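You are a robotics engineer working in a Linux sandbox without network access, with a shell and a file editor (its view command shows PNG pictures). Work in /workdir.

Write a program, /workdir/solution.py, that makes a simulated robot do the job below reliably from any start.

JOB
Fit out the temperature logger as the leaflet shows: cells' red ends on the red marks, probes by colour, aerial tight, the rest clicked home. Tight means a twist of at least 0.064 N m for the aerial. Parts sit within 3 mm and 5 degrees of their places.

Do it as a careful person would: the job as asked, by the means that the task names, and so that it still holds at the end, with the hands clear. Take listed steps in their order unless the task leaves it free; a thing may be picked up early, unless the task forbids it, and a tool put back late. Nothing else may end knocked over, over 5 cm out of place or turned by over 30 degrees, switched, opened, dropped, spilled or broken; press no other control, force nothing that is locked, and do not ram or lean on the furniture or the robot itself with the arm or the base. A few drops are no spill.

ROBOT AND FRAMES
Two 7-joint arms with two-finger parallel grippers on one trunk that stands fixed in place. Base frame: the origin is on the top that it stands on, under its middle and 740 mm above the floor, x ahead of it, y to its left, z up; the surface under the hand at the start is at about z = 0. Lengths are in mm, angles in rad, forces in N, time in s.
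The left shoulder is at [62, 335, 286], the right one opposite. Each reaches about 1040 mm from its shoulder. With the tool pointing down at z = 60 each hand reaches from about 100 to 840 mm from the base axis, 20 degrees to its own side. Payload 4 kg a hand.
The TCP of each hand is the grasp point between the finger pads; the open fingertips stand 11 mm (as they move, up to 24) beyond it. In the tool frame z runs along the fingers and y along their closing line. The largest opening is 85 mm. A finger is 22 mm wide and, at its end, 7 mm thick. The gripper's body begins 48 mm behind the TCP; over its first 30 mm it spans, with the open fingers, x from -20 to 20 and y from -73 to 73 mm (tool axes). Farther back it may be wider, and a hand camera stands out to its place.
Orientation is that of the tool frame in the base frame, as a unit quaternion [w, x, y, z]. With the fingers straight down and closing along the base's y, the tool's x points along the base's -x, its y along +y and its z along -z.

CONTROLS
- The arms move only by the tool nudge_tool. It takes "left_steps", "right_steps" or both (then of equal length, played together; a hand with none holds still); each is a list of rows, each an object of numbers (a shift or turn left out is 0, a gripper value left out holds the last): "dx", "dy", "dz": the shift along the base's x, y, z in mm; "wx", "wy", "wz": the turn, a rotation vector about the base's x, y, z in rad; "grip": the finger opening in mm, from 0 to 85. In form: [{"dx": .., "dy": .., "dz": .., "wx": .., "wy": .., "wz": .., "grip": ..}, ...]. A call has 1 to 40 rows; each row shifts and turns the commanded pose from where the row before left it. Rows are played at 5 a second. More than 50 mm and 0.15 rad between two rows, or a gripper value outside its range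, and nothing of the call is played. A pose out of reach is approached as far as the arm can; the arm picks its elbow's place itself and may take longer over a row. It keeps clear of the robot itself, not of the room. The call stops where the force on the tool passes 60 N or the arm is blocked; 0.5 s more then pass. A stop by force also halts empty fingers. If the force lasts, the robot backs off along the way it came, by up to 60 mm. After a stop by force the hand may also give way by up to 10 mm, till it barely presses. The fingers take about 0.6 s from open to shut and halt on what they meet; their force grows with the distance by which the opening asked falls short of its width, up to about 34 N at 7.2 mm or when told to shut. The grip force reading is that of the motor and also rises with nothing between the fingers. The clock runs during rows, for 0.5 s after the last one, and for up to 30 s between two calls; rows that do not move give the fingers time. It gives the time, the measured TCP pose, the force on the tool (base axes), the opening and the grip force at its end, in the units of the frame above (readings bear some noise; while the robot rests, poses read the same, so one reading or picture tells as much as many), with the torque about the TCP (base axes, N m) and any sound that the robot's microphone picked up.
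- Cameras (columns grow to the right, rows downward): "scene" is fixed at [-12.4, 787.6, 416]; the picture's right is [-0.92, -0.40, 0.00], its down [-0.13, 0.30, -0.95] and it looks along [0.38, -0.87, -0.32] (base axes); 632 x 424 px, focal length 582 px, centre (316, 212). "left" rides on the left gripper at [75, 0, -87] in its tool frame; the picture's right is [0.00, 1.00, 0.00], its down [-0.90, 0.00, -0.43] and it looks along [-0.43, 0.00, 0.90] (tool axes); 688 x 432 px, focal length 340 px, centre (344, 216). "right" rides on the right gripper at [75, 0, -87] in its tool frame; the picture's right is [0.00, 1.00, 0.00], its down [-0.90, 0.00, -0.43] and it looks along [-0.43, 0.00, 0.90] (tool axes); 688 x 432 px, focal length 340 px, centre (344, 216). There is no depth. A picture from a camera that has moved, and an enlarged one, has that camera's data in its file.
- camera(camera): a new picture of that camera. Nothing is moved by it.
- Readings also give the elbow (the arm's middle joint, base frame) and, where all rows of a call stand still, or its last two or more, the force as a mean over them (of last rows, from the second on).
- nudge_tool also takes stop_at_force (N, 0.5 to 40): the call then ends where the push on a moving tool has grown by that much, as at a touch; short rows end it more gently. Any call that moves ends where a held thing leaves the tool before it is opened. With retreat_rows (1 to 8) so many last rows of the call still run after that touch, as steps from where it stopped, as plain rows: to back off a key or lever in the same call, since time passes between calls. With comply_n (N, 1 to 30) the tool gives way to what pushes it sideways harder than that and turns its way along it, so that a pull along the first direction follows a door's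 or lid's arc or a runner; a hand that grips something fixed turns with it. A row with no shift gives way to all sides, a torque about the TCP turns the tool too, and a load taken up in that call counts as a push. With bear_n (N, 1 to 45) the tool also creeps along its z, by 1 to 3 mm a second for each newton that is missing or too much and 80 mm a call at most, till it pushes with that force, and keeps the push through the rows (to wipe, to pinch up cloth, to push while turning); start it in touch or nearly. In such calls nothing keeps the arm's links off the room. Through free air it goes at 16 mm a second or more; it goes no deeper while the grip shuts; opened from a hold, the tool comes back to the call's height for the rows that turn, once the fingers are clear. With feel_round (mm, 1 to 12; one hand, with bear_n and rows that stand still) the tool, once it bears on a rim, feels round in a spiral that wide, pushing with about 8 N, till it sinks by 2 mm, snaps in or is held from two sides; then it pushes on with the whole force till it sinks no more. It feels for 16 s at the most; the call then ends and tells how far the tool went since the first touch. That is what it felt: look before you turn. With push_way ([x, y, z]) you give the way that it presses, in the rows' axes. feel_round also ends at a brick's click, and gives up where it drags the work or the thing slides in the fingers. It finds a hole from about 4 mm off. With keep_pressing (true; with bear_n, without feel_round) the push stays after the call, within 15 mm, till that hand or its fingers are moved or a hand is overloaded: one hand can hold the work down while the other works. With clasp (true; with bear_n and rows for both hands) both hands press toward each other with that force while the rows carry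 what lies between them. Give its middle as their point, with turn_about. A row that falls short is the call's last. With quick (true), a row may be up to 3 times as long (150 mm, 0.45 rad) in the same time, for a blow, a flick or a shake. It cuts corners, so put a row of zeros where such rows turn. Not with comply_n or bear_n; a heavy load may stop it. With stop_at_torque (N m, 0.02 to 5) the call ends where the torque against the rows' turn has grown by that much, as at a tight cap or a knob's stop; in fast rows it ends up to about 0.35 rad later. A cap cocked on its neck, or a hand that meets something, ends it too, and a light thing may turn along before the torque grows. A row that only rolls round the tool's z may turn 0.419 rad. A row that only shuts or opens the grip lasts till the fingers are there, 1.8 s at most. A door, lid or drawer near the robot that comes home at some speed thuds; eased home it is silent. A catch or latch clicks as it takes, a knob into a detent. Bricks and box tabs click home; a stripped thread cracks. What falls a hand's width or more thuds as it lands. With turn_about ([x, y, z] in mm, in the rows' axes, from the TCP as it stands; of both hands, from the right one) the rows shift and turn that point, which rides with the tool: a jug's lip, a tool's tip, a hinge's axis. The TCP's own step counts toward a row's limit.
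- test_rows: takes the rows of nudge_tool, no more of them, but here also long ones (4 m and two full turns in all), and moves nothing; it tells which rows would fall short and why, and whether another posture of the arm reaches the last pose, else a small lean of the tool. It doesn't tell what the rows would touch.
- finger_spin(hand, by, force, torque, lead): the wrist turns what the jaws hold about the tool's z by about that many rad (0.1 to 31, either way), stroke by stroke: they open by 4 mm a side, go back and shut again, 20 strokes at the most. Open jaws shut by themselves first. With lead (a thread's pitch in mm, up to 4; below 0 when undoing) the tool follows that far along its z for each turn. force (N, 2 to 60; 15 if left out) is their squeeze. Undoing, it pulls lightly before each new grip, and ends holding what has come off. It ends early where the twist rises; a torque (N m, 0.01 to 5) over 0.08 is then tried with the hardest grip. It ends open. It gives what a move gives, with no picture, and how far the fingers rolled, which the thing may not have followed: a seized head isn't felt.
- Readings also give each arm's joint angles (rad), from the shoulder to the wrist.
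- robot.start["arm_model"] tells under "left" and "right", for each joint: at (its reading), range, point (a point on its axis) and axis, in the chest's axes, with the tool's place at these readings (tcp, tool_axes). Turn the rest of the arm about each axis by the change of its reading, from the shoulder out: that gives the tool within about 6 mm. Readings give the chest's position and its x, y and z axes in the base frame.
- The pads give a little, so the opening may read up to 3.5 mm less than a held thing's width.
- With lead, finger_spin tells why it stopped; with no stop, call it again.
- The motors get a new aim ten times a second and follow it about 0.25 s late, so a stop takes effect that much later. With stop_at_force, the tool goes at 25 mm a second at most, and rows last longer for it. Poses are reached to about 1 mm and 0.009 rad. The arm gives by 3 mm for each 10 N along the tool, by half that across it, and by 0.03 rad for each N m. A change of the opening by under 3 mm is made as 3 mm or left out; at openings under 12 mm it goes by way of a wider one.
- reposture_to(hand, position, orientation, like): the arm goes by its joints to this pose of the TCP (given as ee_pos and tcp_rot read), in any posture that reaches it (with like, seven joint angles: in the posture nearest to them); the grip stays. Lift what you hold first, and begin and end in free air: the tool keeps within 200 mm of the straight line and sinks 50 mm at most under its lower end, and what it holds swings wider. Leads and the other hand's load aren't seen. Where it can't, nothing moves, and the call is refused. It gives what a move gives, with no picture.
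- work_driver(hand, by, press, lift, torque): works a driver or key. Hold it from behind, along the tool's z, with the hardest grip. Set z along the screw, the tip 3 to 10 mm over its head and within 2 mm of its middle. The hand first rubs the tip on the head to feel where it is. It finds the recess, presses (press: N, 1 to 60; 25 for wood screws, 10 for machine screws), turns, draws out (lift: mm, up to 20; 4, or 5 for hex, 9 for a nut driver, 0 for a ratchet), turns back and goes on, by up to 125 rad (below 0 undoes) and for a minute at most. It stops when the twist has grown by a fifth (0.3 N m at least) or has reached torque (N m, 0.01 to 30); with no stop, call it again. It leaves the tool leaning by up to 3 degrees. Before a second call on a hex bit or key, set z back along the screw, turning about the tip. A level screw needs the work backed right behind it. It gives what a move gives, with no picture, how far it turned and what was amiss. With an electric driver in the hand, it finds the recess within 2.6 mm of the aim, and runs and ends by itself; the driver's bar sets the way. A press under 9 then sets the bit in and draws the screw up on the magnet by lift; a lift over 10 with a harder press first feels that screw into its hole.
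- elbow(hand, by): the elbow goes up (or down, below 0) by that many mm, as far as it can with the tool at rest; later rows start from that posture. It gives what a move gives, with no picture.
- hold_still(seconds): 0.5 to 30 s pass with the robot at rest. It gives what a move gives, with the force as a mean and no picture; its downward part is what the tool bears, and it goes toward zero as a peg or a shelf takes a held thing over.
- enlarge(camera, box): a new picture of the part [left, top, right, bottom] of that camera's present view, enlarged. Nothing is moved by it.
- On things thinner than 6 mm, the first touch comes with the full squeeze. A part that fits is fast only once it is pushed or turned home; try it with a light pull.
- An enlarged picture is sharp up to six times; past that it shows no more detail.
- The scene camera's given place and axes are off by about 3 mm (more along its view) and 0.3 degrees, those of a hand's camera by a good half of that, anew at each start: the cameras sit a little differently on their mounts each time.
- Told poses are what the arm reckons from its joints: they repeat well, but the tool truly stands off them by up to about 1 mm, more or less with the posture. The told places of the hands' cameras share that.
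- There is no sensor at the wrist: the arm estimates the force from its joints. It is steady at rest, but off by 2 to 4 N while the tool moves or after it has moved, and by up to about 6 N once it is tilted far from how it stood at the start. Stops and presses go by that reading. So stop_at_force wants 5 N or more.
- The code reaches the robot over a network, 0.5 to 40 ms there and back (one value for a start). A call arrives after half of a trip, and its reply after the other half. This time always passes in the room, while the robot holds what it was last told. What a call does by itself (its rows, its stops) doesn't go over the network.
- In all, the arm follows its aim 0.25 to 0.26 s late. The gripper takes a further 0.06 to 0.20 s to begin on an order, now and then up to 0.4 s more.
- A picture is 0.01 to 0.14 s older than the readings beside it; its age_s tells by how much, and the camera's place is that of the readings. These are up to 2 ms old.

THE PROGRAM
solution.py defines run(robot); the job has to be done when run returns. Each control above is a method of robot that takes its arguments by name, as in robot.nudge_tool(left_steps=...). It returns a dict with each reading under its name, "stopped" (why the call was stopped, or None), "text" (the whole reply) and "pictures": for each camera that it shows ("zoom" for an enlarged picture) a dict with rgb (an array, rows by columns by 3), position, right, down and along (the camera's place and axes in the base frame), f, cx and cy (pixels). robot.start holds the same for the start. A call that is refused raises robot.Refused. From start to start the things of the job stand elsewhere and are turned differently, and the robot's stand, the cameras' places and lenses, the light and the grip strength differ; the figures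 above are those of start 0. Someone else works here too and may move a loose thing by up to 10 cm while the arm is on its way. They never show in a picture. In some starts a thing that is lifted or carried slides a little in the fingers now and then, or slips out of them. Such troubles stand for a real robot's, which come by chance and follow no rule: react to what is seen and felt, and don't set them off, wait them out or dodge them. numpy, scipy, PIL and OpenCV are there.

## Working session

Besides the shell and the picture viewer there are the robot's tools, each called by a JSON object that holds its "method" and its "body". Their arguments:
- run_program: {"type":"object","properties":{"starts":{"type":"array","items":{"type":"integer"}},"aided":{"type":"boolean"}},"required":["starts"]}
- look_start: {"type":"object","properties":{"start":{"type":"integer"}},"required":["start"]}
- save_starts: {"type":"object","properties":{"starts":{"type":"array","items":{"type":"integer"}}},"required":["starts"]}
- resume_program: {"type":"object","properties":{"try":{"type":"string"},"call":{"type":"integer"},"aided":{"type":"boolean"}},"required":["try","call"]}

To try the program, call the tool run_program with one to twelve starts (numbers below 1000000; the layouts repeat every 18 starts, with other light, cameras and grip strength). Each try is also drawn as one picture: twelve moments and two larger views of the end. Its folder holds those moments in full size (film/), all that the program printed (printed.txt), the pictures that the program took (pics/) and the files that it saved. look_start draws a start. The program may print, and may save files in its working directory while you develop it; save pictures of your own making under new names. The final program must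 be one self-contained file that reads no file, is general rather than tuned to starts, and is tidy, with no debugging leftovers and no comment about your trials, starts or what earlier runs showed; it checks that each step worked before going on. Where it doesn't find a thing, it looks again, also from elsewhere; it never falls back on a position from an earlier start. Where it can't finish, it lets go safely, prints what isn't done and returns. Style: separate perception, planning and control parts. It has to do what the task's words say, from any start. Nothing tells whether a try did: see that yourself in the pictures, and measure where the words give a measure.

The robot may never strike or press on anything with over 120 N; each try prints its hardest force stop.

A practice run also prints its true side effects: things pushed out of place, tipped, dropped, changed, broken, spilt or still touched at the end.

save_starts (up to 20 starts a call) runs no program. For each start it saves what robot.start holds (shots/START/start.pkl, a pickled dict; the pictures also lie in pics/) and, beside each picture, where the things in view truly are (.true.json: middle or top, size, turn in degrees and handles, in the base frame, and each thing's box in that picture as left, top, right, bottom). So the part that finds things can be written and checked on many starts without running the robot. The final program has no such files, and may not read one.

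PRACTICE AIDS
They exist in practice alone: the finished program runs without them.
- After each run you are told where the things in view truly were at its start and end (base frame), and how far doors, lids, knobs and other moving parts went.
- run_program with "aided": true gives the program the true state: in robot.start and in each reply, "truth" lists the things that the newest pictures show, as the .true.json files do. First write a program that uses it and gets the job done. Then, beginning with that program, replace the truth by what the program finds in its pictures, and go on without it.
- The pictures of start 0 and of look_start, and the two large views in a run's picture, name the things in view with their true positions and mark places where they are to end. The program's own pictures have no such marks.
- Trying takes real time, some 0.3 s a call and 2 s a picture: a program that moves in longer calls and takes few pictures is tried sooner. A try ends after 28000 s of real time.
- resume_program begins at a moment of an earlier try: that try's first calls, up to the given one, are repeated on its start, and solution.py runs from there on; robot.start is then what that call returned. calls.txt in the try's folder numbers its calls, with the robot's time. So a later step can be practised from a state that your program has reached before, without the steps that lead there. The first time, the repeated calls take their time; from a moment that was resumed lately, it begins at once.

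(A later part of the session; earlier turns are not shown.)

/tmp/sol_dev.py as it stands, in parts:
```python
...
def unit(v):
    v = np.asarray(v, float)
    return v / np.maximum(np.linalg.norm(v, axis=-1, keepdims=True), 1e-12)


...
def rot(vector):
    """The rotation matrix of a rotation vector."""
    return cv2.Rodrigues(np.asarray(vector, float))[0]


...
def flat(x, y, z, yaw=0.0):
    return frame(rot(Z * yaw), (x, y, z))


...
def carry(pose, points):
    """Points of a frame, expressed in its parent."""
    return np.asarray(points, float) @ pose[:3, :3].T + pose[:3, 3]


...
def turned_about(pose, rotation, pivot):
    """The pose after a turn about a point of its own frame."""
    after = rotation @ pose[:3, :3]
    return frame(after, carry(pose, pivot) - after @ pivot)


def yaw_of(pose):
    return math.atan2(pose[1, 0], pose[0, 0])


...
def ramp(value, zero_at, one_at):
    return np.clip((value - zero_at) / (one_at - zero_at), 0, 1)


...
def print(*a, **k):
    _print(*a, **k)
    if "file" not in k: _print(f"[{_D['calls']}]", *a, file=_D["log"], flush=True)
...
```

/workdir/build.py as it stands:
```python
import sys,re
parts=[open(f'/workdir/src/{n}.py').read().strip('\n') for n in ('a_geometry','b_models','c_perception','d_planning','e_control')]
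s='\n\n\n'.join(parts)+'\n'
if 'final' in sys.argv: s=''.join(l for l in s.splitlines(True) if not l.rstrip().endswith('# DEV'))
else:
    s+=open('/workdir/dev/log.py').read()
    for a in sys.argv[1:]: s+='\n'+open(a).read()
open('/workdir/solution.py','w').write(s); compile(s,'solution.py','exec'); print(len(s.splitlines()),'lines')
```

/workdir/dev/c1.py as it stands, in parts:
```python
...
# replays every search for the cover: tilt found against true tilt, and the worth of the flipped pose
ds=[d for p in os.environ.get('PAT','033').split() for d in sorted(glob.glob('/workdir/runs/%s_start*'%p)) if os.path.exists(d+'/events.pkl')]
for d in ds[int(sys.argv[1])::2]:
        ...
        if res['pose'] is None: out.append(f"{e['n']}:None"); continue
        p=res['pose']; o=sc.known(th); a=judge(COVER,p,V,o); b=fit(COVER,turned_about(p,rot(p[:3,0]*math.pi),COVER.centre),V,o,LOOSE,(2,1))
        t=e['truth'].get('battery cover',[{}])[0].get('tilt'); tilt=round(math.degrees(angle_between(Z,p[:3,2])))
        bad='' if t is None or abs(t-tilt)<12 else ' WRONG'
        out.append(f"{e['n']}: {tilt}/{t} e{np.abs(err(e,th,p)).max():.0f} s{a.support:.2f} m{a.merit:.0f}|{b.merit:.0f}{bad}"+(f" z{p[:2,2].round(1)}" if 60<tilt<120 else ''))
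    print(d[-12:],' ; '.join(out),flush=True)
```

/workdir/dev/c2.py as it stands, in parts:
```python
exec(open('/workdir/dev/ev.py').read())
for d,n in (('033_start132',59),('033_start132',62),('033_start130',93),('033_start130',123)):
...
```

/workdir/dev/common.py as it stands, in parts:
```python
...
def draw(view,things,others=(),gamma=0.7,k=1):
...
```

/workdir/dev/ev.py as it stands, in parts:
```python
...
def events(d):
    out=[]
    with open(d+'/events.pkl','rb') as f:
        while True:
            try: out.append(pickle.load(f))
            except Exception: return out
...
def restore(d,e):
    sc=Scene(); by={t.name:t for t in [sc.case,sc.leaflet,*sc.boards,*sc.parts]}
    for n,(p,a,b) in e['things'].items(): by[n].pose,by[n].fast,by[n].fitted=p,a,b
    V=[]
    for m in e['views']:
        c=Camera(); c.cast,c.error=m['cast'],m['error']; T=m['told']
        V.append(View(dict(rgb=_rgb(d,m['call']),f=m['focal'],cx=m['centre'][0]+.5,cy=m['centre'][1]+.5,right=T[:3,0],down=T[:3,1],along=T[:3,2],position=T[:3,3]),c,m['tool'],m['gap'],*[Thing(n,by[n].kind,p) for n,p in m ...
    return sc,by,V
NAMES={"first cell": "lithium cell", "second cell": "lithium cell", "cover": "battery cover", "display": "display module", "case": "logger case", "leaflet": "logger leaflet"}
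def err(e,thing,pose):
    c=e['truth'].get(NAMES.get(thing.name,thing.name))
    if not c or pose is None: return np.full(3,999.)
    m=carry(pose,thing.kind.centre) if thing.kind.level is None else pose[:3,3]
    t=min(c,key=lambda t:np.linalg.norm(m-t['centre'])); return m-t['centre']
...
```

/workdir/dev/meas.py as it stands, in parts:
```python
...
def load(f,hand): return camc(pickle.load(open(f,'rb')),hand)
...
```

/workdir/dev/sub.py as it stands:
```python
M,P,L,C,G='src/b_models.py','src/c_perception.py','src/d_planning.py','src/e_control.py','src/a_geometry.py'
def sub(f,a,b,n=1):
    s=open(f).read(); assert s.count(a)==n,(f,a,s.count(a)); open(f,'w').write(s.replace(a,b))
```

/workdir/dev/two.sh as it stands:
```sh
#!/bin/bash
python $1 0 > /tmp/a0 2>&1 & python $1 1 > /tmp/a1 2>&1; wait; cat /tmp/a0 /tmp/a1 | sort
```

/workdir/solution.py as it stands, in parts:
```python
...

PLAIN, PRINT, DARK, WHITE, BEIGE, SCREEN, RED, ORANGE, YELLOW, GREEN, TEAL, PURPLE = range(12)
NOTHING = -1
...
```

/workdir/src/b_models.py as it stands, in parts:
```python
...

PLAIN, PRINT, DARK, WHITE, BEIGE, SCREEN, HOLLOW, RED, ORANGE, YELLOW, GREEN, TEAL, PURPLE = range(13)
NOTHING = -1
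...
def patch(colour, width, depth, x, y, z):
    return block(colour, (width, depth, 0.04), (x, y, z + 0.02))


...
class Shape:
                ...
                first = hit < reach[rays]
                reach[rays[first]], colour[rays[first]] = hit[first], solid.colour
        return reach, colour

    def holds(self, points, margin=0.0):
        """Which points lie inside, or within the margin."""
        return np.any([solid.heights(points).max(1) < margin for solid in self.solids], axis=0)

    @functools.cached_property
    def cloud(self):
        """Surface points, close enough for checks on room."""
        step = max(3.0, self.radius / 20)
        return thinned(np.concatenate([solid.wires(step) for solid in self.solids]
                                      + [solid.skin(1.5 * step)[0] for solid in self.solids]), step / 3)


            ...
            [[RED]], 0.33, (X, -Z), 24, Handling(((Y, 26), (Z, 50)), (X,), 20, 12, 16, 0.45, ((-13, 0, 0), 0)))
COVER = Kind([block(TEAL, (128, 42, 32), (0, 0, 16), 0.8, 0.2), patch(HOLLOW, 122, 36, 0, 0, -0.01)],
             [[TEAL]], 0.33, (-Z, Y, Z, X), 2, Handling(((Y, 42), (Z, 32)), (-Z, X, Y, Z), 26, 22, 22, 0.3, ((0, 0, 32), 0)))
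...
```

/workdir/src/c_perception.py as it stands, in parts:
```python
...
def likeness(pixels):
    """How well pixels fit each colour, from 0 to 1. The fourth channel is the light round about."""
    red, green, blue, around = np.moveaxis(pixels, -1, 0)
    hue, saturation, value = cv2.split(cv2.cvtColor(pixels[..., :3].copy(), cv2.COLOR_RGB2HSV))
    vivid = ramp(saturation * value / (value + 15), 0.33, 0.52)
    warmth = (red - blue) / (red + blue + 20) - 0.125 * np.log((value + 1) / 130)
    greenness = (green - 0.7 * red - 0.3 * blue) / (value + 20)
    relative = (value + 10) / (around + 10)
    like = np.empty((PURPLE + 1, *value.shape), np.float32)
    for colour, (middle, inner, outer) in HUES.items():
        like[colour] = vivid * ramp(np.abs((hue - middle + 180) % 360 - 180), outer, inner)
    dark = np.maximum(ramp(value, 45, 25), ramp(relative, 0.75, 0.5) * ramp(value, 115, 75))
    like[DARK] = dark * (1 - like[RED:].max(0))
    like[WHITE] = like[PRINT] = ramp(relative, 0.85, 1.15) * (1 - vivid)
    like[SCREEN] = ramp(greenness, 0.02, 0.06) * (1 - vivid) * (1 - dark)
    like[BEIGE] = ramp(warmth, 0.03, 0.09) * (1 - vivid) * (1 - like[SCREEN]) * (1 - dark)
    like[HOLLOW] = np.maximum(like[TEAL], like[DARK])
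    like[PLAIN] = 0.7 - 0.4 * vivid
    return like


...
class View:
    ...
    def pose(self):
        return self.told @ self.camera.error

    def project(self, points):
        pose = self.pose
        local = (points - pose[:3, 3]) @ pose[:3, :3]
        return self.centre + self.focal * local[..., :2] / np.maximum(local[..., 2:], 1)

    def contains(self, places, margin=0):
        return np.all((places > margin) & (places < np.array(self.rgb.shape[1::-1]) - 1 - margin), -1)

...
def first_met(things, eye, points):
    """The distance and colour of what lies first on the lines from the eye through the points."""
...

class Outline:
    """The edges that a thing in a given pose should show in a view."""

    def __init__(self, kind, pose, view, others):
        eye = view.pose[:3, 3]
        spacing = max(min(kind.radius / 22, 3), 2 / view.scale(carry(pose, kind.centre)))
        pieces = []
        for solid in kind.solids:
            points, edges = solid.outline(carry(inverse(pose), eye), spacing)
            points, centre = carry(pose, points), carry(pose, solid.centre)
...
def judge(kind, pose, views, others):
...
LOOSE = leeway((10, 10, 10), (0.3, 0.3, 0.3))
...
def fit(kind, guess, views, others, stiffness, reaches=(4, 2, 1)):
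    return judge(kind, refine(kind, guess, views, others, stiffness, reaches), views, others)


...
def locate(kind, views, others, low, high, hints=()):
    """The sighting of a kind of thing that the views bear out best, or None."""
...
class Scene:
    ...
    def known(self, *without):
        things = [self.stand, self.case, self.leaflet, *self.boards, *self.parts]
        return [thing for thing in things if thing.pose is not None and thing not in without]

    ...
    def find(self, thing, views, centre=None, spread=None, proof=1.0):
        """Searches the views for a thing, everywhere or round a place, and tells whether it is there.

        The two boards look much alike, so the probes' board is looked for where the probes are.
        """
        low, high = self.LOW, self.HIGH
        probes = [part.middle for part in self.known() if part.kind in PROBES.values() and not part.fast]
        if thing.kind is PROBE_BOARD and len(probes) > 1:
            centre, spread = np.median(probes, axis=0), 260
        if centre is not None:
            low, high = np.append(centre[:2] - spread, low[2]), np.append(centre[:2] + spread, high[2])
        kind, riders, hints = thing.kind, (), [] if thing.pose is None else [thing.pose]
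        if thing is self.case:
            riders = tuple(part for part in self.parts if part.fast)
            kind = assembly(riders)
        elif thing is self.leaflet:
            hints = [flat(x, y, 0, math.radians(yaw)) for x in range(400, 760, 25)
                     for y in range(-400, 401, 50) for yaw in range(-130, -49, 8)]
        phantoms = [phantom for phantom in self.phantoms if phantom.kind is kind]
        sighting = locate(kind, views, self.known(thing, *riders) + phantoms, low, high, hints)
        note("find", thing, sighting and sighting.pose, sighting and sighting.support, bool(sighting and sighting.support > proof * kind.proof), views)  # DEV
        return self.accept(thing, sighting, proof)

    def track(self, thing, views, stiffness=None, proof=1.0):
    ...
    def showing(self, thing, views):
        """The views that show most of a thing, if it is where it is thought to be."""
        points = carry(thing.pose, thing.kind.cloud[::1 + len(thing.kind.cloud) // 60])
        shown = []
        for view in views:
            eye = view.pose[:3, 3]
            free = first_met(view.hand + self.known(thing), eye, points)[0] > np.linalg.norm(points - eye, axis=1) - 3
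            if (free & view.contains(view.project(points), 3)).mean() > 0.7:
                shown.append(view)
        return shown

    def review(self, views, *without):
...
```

```bash
cd /workdir && python - <<'E'
exec(open('dev/sub.py').read())
sub(M,'PLAIN, PRINT, DARK, WHITE, BEIGE, SCREEN, HOLLOW, RED, ORANGE, YELLOW, GREEN, TEAL, PURPLE = range(13)','PLAIN, PRINT, DARK, WHITE, BEIGE, SCREEN, RED, ORANGE, YELLOW, GREEN, TEAL, PURPLE = range(12)')
sub(M,', patch(HOLLOW, 122, 36, 0, 0, -0.01)','')
sub(P,'''    like[HOLLOW] = np.maximum(like[TEAL], like[DARK])
''','')
E
cat > dev/c3.py <<'E'
exec(open('/workdir/dev/ev.py').read())
# collects rim profiles of both faces of the cover
ds=[d for p in os.environ.get('PAT','033').split() for d in sorted(glob.glob('/workdir/runs/%s_start*'%p)) if os.path.exists(d+'/events.pkl')]
D=np.arange(-2,10.1,0.5); R=[]
edge=np.array([(x,s*21,0) for x in range(-54,55,6) for s in (-1,1)]+[(s*64,y,0) for y in range(-12,13,6) for s in (-1,1)],float)
inward=np.array([(0,-s,0) for x in range(-54,55,6) for s in (-1,1)]+[(-s,0,0) for y in range(-12,13,6) for s in (-1,1)],float)
for d in ds[int(sys.argv[1])::2]:
  try:
    for e in events(d):
        if e['what']!='find' or e['name']!='cover': continue
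        sc,by,V=restore(d,e); th=by['cover']
        if not sc.find(th,V,*e['k']['a'],**e['k']['kw']): continue
        p=th.pose; t=e['truth'].get('battery cover',[{}])[0].get('tilt'); faces=[]
        for q in (p,turned_about(p,rot(p[:3,0]*math.pi),COVER.centre)):
            rows=[]
            for v in V:
                eye=v.pose[:3,3]; pts=carry(q,edge[:,None]+D[:,None]*inward[:,None]); mid=pts[:,10]
                cos=unit(eye-mid)@-q[:3,2]
                free=first_met(v.hand+sc.known(th),eye,mid)[0]>np.linalg.norm(mid-eye,axis=1)-3
                uv=v.project(pts); ok=free&(cos>0.1)&v.contains(uv,1).all(1)
                px=cv2.remap(v.pixels,uv.astype(np.float32),None,cv2.INTER_LINEAR)
                rows.append(dict(px=px[ok],cos=cos[ok],ppm=np.linalg.norm(uv[:,-1]-uv[:,0],axis=1)[ok]/12))
            faces.append((-q[:3,2],rows))
        R.append(dict(d=d[-12:],n=e['n'],t=t,err=np.abs(err(e,th,p)).max(),faces=faces,s=judge(COVER,p,V,sc.known(th)).support,nv=len(V),pose=p))
  except Exception as x: print(d,x)
pickle.dump(R,open(f'/tmp/c3_{sys.argv[1]}.pkl','wb'))
E
PAT="033 032 031 029 028 027 026 025" dev/two.sh dev/c3.py
cat > dev/c4.py <<'E'
import pickle,numpy as np
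R=sorted(pickle.load(open('/tmp/c3_0.pkl','rb'))+pickle.load(open('/tmp/c3_1.pkl','rb')),key=lambda r:(r['d'],r['n']))
D=np.arange(-2,10.1,0.5); np.set_printoptions(precision=1,suppress=True)
closed=[]
for r in R:
    out=[]
    for nrm,rows in r['faces']:
        px=np.concatenate([x['px'] for x in rows]); ppm=np.concatenate([x['ppm'] for x in rows]); cos=np.concatenate([x['cos'] for x in rows])
        ok=(ppm>0.6)&(cos>0.25)
        if ok.sum()<8: continue
        c=np.log(np.maximum((px[ok,:,1]+px[ok,:,2])/2-px[ok,:,0],0)+8)
        rim=c[:,(D>=1.5)&(D<=2.5)].mean(1); inner=c[:,(D>=5)&(D<=7)].mean(1)
        sl=np.abs(c[:,4:]-c[:,:-4])[:,(D[2:-2]>=3)&(D[2:-2]<=5)].max(1)
        out.append((nrm,ok.sum(),np.median(np.abs(rim-inner)),np.median(sl),np.median(rim-inner)))
    if r['t'] is not None and r['t']<20 and r['err']<4:
        closed+=[(*o[1:],r['d'],r['n'],r['nv']) for o in out]; continue
    print(r['d'],r['n'],r['t'],'e%.0f s%.2f'%(r['err'],r['s']),*['%s n%d %.2f %.2f %.2f |'%o for o in out])
print(len(closed))
for k in (1,2,3): print([(round(float(c[k]),2),int(c[0]),*c[4:]) for c in sorted(closed,key=lambda c:-c[k])[:5]])
E
python dev/c4.py
```

```text
026_start107 44 2 e4 s0.60 [-0.5 -0.8  0.3] n95 0.16 0.10 -0.16 |
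026_start108 44 0 e54 s0.47 [-0.5 -0.8  0.3] n14 0.01 0.01 -0.01 |
026_start110 43 172 e1 s0.65 [-0.1  0.   1. ] n125 0.63 0.56 0.63 |
026_start110 44 172 e1 s0.77 [-0.1  0.   1. ] n144 0.74 0.87 0.74 |
026_start110 54 172 e2 s0.73 [-0.1 -0.   1. ] n134 1.16 0.91 1.16 |
026_start110 56 90 e1 s0.56 [ 0. -1. -0.] n41 0.04 0.04 0.04 | [-0.  1.  0.] n43 0.91 0.78 0.91 |
033_start130 77 174 e1 s0.73 [ 0.  -0.1  1. ] n48 0.62 0.60 0.62 |
033_start130 78 174 e1 s0.71 [-0.  -0.1  1. ] n144 0.74 0.72 0.74 |
033_start130 80 180 e23 s0.27 [-0.6  0.8  0.2] n48 0.15 0.14 -0.14 |
033_start130 82 180 e58 s0.28 [-0.6  0.7  0.4] n36 0.13 0.12 0.05 |
033_start130 83 180 e2 s0.58 [ 0.1 -0.1  1. ] n144 0.92 0.87 0.92 |
033_start130 93 180 e1 s0.52 [ 0. -0.  1.] n135 0.72 0.69 0.72 |
033_start130 103 180 e98 s0.56 [-0. -0.  1.] n139 0.71 0.70 0.71 |
033_start130 113 180 e2 s0.53 [ 0. -0.  1.] n138 0.71 0.68 0.71 |
033_start130 123 180 e1 s0.67 [0. 0. 1.] n134 0.77 0.69 0.77 |
033_start130 125 90 e2 s0.65 [ 1. -0. -0.] n48 1.00 0.74 1.00 |
033_start131 51 90 e1 s0.78 [-1.  -0.1 -0. ] n9 0.21 0.25 -0.16 |
033_start131 52 90 e1 s0.51 [ 1.   0.1 -0. ] n68 0.18 0.12 0.13 |
033_start131 53 90 e1 s0.61 [-1.  -0.1 -0. ] n36 0.34 0.27 0.11 | [1.  0.1 0. ] n38 0.14 0.09 0.06 |
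033_start131 56 90 e1 s0.59 [-0.7 -0.7 -0. ] n77 0.69 0.54 0.61 |
033_start131 58 90 e1 s0.47 [ 0.7  0.7 -0. ] n48 0.03 0.04 -0.01 |
033_start131 60 90 e1 s0.51 [ 0.7  0.7 -0. ] n48 0.03 0.04 -0.01 |
033_start131 62 0 e7 s0.52 [-1.  -0.   0.2] n48 0.18 0.12 -0.18 |
033_start132 48 180 e1 s0.75 [-0.  0.  1.] n80 0.59 0.52 0.59 |
033_start132 50 180 e1 s0.69 [0. 0. 1.] n137 0.99 0.81 0.99 |
033_start132 52 180 e1 s0.64 [-0. -0.  1.] n132 0.94 0.85 0.94 |
033_start132 54 90 e1 s0.49 [-0. -1. -0.] n42 0.05 0.05 -0.02 | [0. 1. 0.] n43 0.78 0.66 0.78 |
033_start132 56 90 e340 s0.64 [-0. -0.  1.] n136 0.79 0.73 0.79 |
033_start132 59 90 e1 s0.70 [-0.7  0.7 -0. ] n48 0.68 0.66 0.68 |
033_start132 62 180 e1 s0.64 [-0. -0.  1.] n137 0.81 0.75 0.81 |
033_start132 65 90 e1 s0.69 [-0.7  0.7 -0. ] n48 0.66 0.62 0.63 |
033_start132 68 180 e1 s0.63 [-0. -0.  1.] n137 0.76 0.71 0.76 |
033_start132 71 90 e1 s0.69 [-0.7  0.7 -0. ] n48 0.64 0.64 0.64 |
033_start132 74 180 e1 s0.63 [-0. -0.  1.] n135 0.78 0.73 0.78 |
033_start132 77 90 e0 s0.68 [-0.7  0.7  0. ] n48 0.69 0.64 0.69 |
033_start133 56 0 e17 s0.50 [-0.  0.  1.] n68 0.06 0.05 -0.05 |
81
[(0.24, 124, '031_start121', 7, 6), (0.22, 124, '025_start103', 7, 6), (0.21, 110, '031_start123', 7, 6), (0.2, 116, '032_start129', 7, 6), (0.2, 112, '032_start123', 7, 6)]
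[(0.19, 124, '031_start121', 7, 6), (0.18, 124, '025_start103', 7, 6), (0.17, 120, '026_start111', 7, 6), (0.17, 110, '031_start123', 7, 6), (0.17, 116, '032_start129', 7, 6)]
[(-0.01, 144, '026_start112', 49, 3), (-0.01, 136, '026_start108', 39, 3), (-0.01, 137, '025_start102', 41, 3), (-0.01, 144, '032_start125', 62, 3), (-0.01, 134, '029_start114', 38, 3)]
```

```bash
cd /workdir && python - <<'E'
exec(open('dev/sub.py').read())
sub(P,'''@functools.cache
def assembly(parts):''','''def openness(pose, views, others):
    """How surely a cover is open on its underside, from -1 to 1: there is shade inside an open rim."""
    x, side = np.reshape(np.meshgrid(np.arange(-54, 55, 5), (-1, 1)), (2, -1))
    rim, inside = (carry(pose, np.transpose([x, side * y, 0 * x])) for y in (19, 15))
    steps = []
    for view in views:
        places = view.project(np.array([rim, inside]))
        seen = (in_plain_sight(rim, view, others) & (np.linalg.norm(places[0] - places[1], axis=1) > 2.4)
                & (unit(rim - view.pose[:3, 3]) @ pose[:3, 2] > 0.25))
        pixels = cv2.remap(view.pixels, places.astype(np.float32), None, cv2.INTER_LINEAR)
        teal = np.log(np.maximum(pixels @ (-1, 0.5, 0.5, 0), 0) + 8)
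        steps.extend((teal[0] - teal[1])[seen])
    return min(1, len(steps) / 30) * (2 * ramp(np.median(steps), 0, 0.4) - 1) if steps else 0.0


def right_way_up(pose, before, views, others):
    """A cover's outline fits either way up. This is the way that the views show, or else as it was."""
    upturned = turned_about(pose, rot(pose[:3, 0] * math.pi), COVER.centre)
    as_before = 0.3 * pose[:3, 2] @ (Z if before is None else before[:3, 2])
    return pose if openness(pose, views, others) + as_before > openness(upturned, views, others) else upturned


@functools.cache
def assembly(parts):''')
sub(P,'''class Outline:
    """The edges''','''def in_plain_sight(points, view, others):
    """Which points lie within a view with nothing before them."""
    eye = view.pose[:3, 3]
    free = first_met(view.hand + others, eye, points)[0] > np.linalg.norm(points - eye, axis=1) - 3
    return free & view.contains(view.project(points), 3)


class Outline:
    """The edges''')
sub(P,'''        shown = []
        for view in views:
            eye = view.pose[:3, 3]
            free = first_met(view.hand + self.known(thing), eye, points)[0] > np.linalg.norm(points - eye, axis=1) - 3
            if (free & view.contains(view.project(points), 3)).mean() > 0.7:
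                shown.append(view)
        return shown
''','''        return [view for view in views if in_plain_sight(points, view, self.known(thing)).mean() > 0.7]
''')
sub(P,'''        sighting = locate(kind, views, self.known(thing, *riders) + phantoms, low, high, hints)
''','''        sighting = locate(kind, views, self.known(thing, *riders) + phantoms, low, high, hints)
        if sighting and kind is COVER:
            sighting.pose = right_way_up(sighting.pose, thing.pose, views, self.known(thing))
''')
E
sed -i 's/b=fit(COVER,turned_about(p,rot(p\[:3,0\]\*math.pi),COVER.centre),V,o,LOOSE,(2,1))/b=turned_about(p,rot(p[:3,0]*math.pi),COVER.centre)/; s/m{a.merit:.0f}|{b.merit:.0f}/o{openness(p,V,o):.1f}|{openness(b,V,o):.1f}/' dev/c1.py
PAT="033 032 031 029 026" dev/two.sh dev/c1.py; grep -n cover runs/033_start131/log.txt | sed -n 8,40p | cut -c1-200
```

```text
026_start107 7: 0/4 e1 s0.67 o0.0|-1.0 ; 38: 4/4 e1 s0.62 o0.0|-1.0 ; 43: 79/2 e199 s0.02 o0.0|0.0 WRONG z[-1.  -0.1] ; 44: 75/2 e4 s0.60 o0.0|-1.0 WRONG z[-0.5 -0.8] ; 45: 2/2 e1 s0.70 o0.0|-1.0 ; 47: 0/0 e1 s0.68 o0.0|-1.0
026_start108 7: 0/4 e2 s0.62 o0.0|-1.0 ; 39: 0/4 e2 s0.60 o0.0|-1.0 ; 44: 73/0 e54 s0.37 o0.0|-0.6 WRONG z[-0.5 -0.8] ; 46: 0/0 e2 s0.78 o0.0|-1.0
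026_start109 7: 3/4 e1 s0.74 o0.0|-1.0 ; 38: 0/4 e1 s0.71 o0.0|-1.0 ; 46: 90/0 e42 s0.12 o0.0|0.0 WRONG z[-0.3  1. ] ; 47: 0/0 e1 s0.80 o0.0|-1.0 ; 48: 0/0 e0 s0.49 o0.0|-1.0
026_start110 7: 9/10 e1 s0.80 o0.0|-1.0 ; 39: 10/10 e1 s0.75 o0.0|-1.0 ; 43: 172/172 e1 s0.65 o1.0|0.0 ; 44: 172/172 e1 s0.77 o1.0|0.0 ; 54: 171/172 e2 s0.73 o1.0|0.0 ; 56: 90/90 e1 s0.53 o1.0|-0.9 z[ 0. -1.] ; 58: 0/0 e1 s0.51 o0.0|-1.0
026_start111 7: 0/0 e1 s0.75 o0.0|-1.0 ; 50: 0/0 e1 s0.66 o0.0|-1.0 ; 53: 7/6 e1 s0.64 o0.0|-1.0 ; 54: 7/6 e1 s0.66 o0.0|-1.0
026_start112 7: 0/4 e1 s0.79 o0.0|-1.0 ; 43: 4/4 e0 s0.57 o0.0|-1.0 ; 48: 9/8 e1 s0.74 o0.0|-1.0 ; 49: 8/8 e1 s0.73 o0.0|-1.0
029_start113 7: 0/4 e1 s0.71 o0.0|-1.0 ; 39: 5/4 e1 s0.60 o0.0|-1.0
029_start114 7: 14/15 e1 s0.70 o0.0|-1.0 ; 38: 15/15 e1 s0.76 o0.0|-1.0
029_start115 7: 14/15 e2 s0.74 o0.0|-1.0 ; 36: 14/15 e1 s0.72 o0.0|-1.0
029_start116 7: 11/12 e2 s0.76 o0.0|-1.0 ; 39: 13/12 e1 s0.66 o0.0|-1.0
029_start117 7: 0/0 e1 s0.74 o0.0|-1.0 ; 42: 0/0 e1 s0.65 o0.0|-1.0
029_start118 7: 0/4 e2 s0.73 o0.0|-1.0 ; 38: 3/4 e2 s0.77 o0.0|-1.0
031_start119 7: 0/0 e1 s0.75 o0.0|-1.0 ; 43: 0/0 e0 s0.67 o0.0|-1.0
031_start120 7: 0/0 e1 s0.75 o0.0|-1.0 ; 38: 0/0 e1 s0.58 o0.0|-1.0
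031_start121 7: 0/0 e1 s0.75 o0.0|-1.0 ; 36: 0/0 e1 s0.73 o0.0|-1.0
031_start122 7: 14/15 e2 s0.74 o0.0|-1.0 ; 39: 15/15 e2 s0.71 o0.0|-1.0
031_start123 7: 0/4 e1 s0.70 o0.0|-1.0 ; 94: 0/0 e1 s0.56 o0.0|-1.0
031_start124 7: 0/4 e1 s0.73 o0.0|-1.0 ; 54: 6/4 e1 s0.63 o0.0|-1.0
032_start123 7: 2/4 e1 s0.75 o0.0|-1.0 ; 42: 4/4 e1 s0.68 o0.0|-1.0
032_start125 7: 0/4 e2 s0.71 o0.0|-1.0 ; 62: 4/4 e2 s0.65 o0.0|-1.0
032_start126 7: 0/4 e2 s0.69 o0.0|-1.0 ; 39: 0/4 e2 s0.64 o0.0|-1.0
032_start127 7: 3/4 e1 s0.77 o0.0|-1.0 ; 38: 3/4 e1 s0.68 o0.0|-1.0
032_start128 7: 8/10 e1 s0.73 o0.0|-1.0 ; 38: 10/10 e1 s0.78 o0.0|-1.0
032_start129 7: 0/0 e1 s0.75 o0.0|-1.0 ; 59: 0/0 e1 s0.64 o0.0|-1.0
033_start130 7: 0/4 e1 s0.79 o0.0|-1.0 ; 72: 4/4 e1 s0.60 o0.0|-1.0 ; 77: 173/174 e1 s0.73 o1.0|0.0 ; 78: 174/174 e1 s0.71 o1.0|0.0 ; 79: 67/180 e56 s0.22 o0.0|-1.0 WRONG z[-0.6  0.7] ; 80: 76/180 e23 s0.25 o0.0|-1.0 WRONG z[-0.6  0.8] ; 82: 69/180 e58 s0.28 o0.0|-0.6 WRONG z[-0.6  0.7] ; 83: 175/180 e2 s0.57 o1.0|0.0 ; 93: 180/180 e1 s0.53 o1.0|0.0 ; 103: 180/180 e98 s0.56 o1.0|0.0 ; 113: 180/180 e2 s0.53 o1.0|0.0 ; 123: 180/180 e1 s0.66 o1.0|0.0 ; 125: 90/90 e2 s0.65 o1.0|0.0 z[-1.  0.] ; 127: 0/0 e1 s0.54 o0.0|-1.0
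033_start131 7: 0/4 e2 s0.71 o0.0|-1.0 ; 46: 5/4 e1 s0.64 o0.0|-1.0 ; 51: 90/90 e1 s0.78 o0.0|-0.0 z[-1.  -0.1] ; 52: 90/90 e1 s0.49 o0.0|-0.1 z[1.  0.1] ; 53: 90/90 e1 s0.61 o-1.0|-1.0 z[1.  0.1] ; 56: 90/90 e1 s0.59 o1.0|0.0 z[0.7 0.7] ; 58: 90/90 e1 s0.47 o0.0|-1.0 z[0.7 0.7] ; 60: 90/90 e1 s0.51 o0.0|-1.0 z[0.7 0.7] ; 62: 79/0 e7 s0.52 o0.0|-1.0 WRONG z[-1. -0.]
033_start132 7: 14/15 e1 s0.67 o0.0|-1.0 ; 42: 15/15 e1 s0.63 o0.0|-1.0 ; 48: 180/180 e1 s0.75 o1.0|0.0 ; 50: 180/180 e1 s0.69 o1.0|0.0 ; 52: 180/180 e1 s0.64 o1.0|0.0 ; 54: 90/90 e1 s0.49 o1.0|-1.0 z[-0. -1.] ; 56: 180/90 e340 s0.64 o1.0|0.0 WRONG ; 59: 90/90 e1 s0.71 o1.0|0.0 z[ 0.7 -0.7] ; 62: 180/180 e1 s0.64 o1.0|0.0 ; 65: 90/90 e1 s0.68 o1.0|0.0 z[ 0.7 -0.7] ; 68: 180/180 e1 s0.63 o1.0|0.0 ; 71: 90/90 e1 s0.69 o1.0|0.0 z[ 0.7 -0.7] ; 74: 180/180 e1 s0.63 o1.0|0.0 ; 77: 90/90 e0 s0.68 o1.0|0.0 z[ 0.7 -0.7]
033_start133 7: 15/15 e1 s0.73 o0.0|-1.0 ; 53: 14/15 e1 s0.75 o0.0|-1.0 ; 56: 0/0 e17 s0.48 o0.0|-1.0 ; 57: 0/0 e1 s0.79 o0.0|-1.0 ; 59: 11/12 e2 s0.77 o0.0|-1.0
83:[237 344s] pick at cover [ 0.  -0.1 -0.6]r[ 0.1 -0.1 -0.1] [0.4, 0.8, 0.9] 
85:[241 349s] DROP cover across 10 20 [365.6 314.9 125.4] [ -15.1 -246.4   -0.4] 
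86:[243 353s] LIES cover [([399.0, 176.0, 21.0], 90)] [349.5, 68.3, 124.4] [320.4, -520.2, 380.1] 
87:[245 358s] LIES cover [([399.0, 176.0, 21.0], 90)] [349.5, 68.3, 124.4] [320.4, -520.2, 380.1] 
88:[245] Setback: the cover slipped out of the fingers.
92:[254 368s] find cover [398.  175.8  21.1] tilt90 0.52 True <3v> ERR[-1.  -0.2  0.1] #51
93:[266 380s] find cover [398.1 176.   21.1] tilt90 0.41 True <3v> ERR[-0.9  0.   0.1] #52
94:[266 380s] misfit cover 117.56 -30.20 1.57 False 
95:[266 380s] move cover None 
96:[266 380s] shove cover left [405.8  77.2  26.5]r[   5.6 -179.9   -0. ] [-2.5 39.9  0. ] 
97:[288 417s] find cover [397.1 194.   20.6] tilt90 0.51 True <3v> ERR[ 0.1 -1.  -0.4] #53
99:[288 417s] misfit cover 133.85 -30.72 1.57 False 
100:[288 417s] move cover left w32 cost 2.01 (0.26,0.58) lean 34,56 gaps 44,44 to [188.7 448.7  64. ] 
101:[292 447s] track cover [397.2 195.3  20.6] tilt90 0.69 True <1v> ERR[ 0.2  0.3 -0.4] #55
102:[298 455s] pick at cover [-0.4 -0.4 -0. ]r[-0.   0.2 -0.2] [2.5, 0.5, 0.9] 
104:[317 483s] find cover [202.3 455.5  62.5] tilt90 0.52 True <3v> ERR[ 0.3 -0.5 -1.5] #56
105:[317 483s] misfit cover 414.35 11.19 1.74 False 
106:[317 483s] move cover left w42 cost 1.78 (0.40,0.40) lean 45,45 gaps 54,54 to [460. 476.  64.] 
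107:[320 516s] track cover [200.9 454.2  62.5] tilt90 0.08 False <1v> ERR[-1.1 -1.8 -1.5] #57
108:[320] Setback: the cover is no longer where it was.
109:[330 525s] find cover [201.7 455.5  63.4] tilt90 0.47 True <3v> ERR[-0.3 -0.5 -0.6] #58
110:[330 525s] misfit cover 414.54 12.07 1.74 False 
111:[330 525s] move cover left w42 cost 1.60 (0.58,0.26) lean 56,34 gaps 54,54 to [460. 460.   0.] 
114:[337 549s] track cover [201.4 454.5  63.4] tilt90 0.10 False <1v> ERR[-0.6 -1.5 -0.6] #59
115:[337] Setback: the cover is no longer where it was.
116:[346 556s] find cover [202.3 454.9  63.9] tilt90 0.51 True <3v> ERR[ 0.3 -1.1 -0.1] #60
117:[346 556s] misfit cover 413.82 12.61 1.74 False 
118:[346 556s] move cover left w42 cost 1.60 (0.58,0.26) lean 56,34 gaps 54,54 to [460. 460.   0.] 
119:[350 571s] track cover [201.9 455.1  63.9] tilt90 0.07 False <1v> ERR[-0.1 -0.9 -0.1] #61
120:[357 584s] pick at cover [-0.8  0.2 -0.5]r[ 0.1 -0.  -0.2] [0.6, -0.7, 1.5] 
122:[375 607s] find cover [460.5 460.6  15.6] tilt0 0.46 True <3v> ERR[-0.5 -0.4 -0.4] #62
123:[375 607s] misfit cover 407.23 -35.74 0.11 False 
124:[375 607s] move cover left w42 cost 0.57 (0.00,0.15) lean 0,0 gaps 54,54 to [350.4  68.6  35.3] 
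```

```bash
cd /workdir && cat > dev/c2.py <<'E'
exec(open('/workdir/dev/ev.py').read())
rows=[]
for d,n in (('033_start131',62),('026_start107',44)):
    d='/workdir/runs/'+d; e=[e for e in events(d) if e['n']==n][0]
    sc,by,V=restore(d,e); th=by['cover']; h=th.pose; o=sc.known(th)
    sc.find(th,V,*e['k']['a'],**e['k']['kw']); p=th.pose
    t=e['truth']['battery cover'][0]; print(t, h is not None and carry(h,COVER.centre), carry(p,COVER.centre))
    g=flat(*t['centre'][:2],t['centre'][2]-16,yaw_of(p)); s=fit(COVER,g,V,o,LOOSE); a=judge(COVER,p,V,o)
    print('found',a.support,a.length,a.merit,'true',s.support,s.length,s.merit,carry(s.pose,COVER.centre),s.pose[:3,2])
    for q in (p,s.pose):
        th.pose=q; rows.append(np.hstack([draw(v,[th],o) for v in V]))
cv2.imwrite('view/c2.jpg',cv2.resize(np.vstack(rows),None,fx=0.8,fy=0.8,interpolation=cv2.INTER_AREA)[...,::-1])
E
python dev/c2.py
```

```text
{'name': 'battery cover', 'centre': [461.0, 461.0, 16.0], 'size': [128.0, 42.0, 32.0], 'yaw': -90.0, 'tilt': 0, 'foot_top_z': [0.0, 32.0]} [460.93 460.04  16.31] [458.41 463.37  23.  ]
found 0.5155411302986798 906.0 285.88026405060384 true 0.4477977877786945 960.0 237.8858762675467 [460.48 460.64  15.58] [0. 0. 1.]
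{'name': 'battery cover', 'centre': [403.0, 306.0, 28.0], 'size': [128.0, 42.0, 32.0], 'yaw': 147.0, 'tilt': 2, 'foot_top_z': [10.0, 46.0]} False [403.76 303.22  32.45]
found 0.6012882282398068 672.0 269.66568937715016 true 0.7256160091817733 684.0 359.52135028033285 [405.25 306.09  28.49] [ 0.02 -0.04  1.  ]
```

View /workdir/view/c2.jpg

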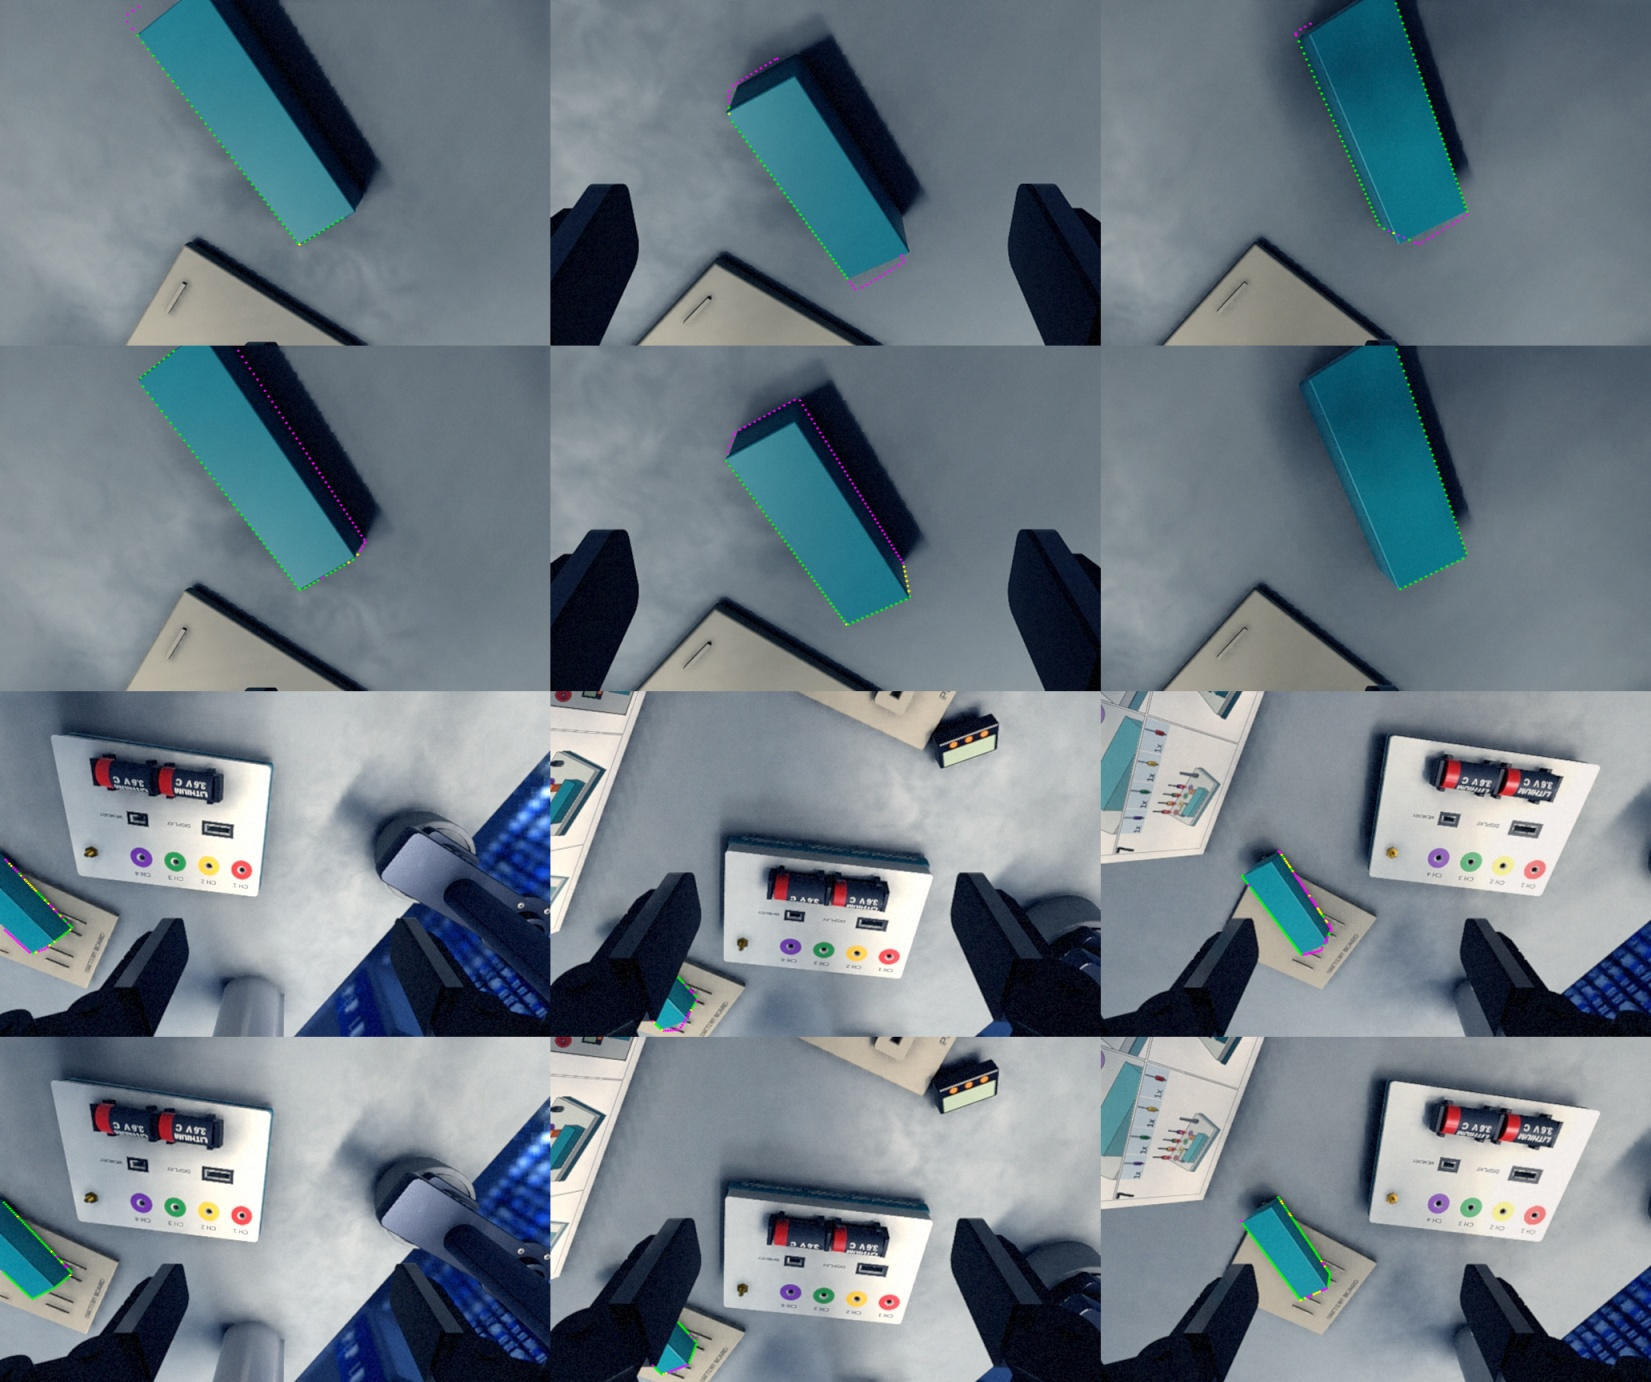

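```bash
cd /workdir && python build.py dev/drop.py
```

```text
2439 lines
```

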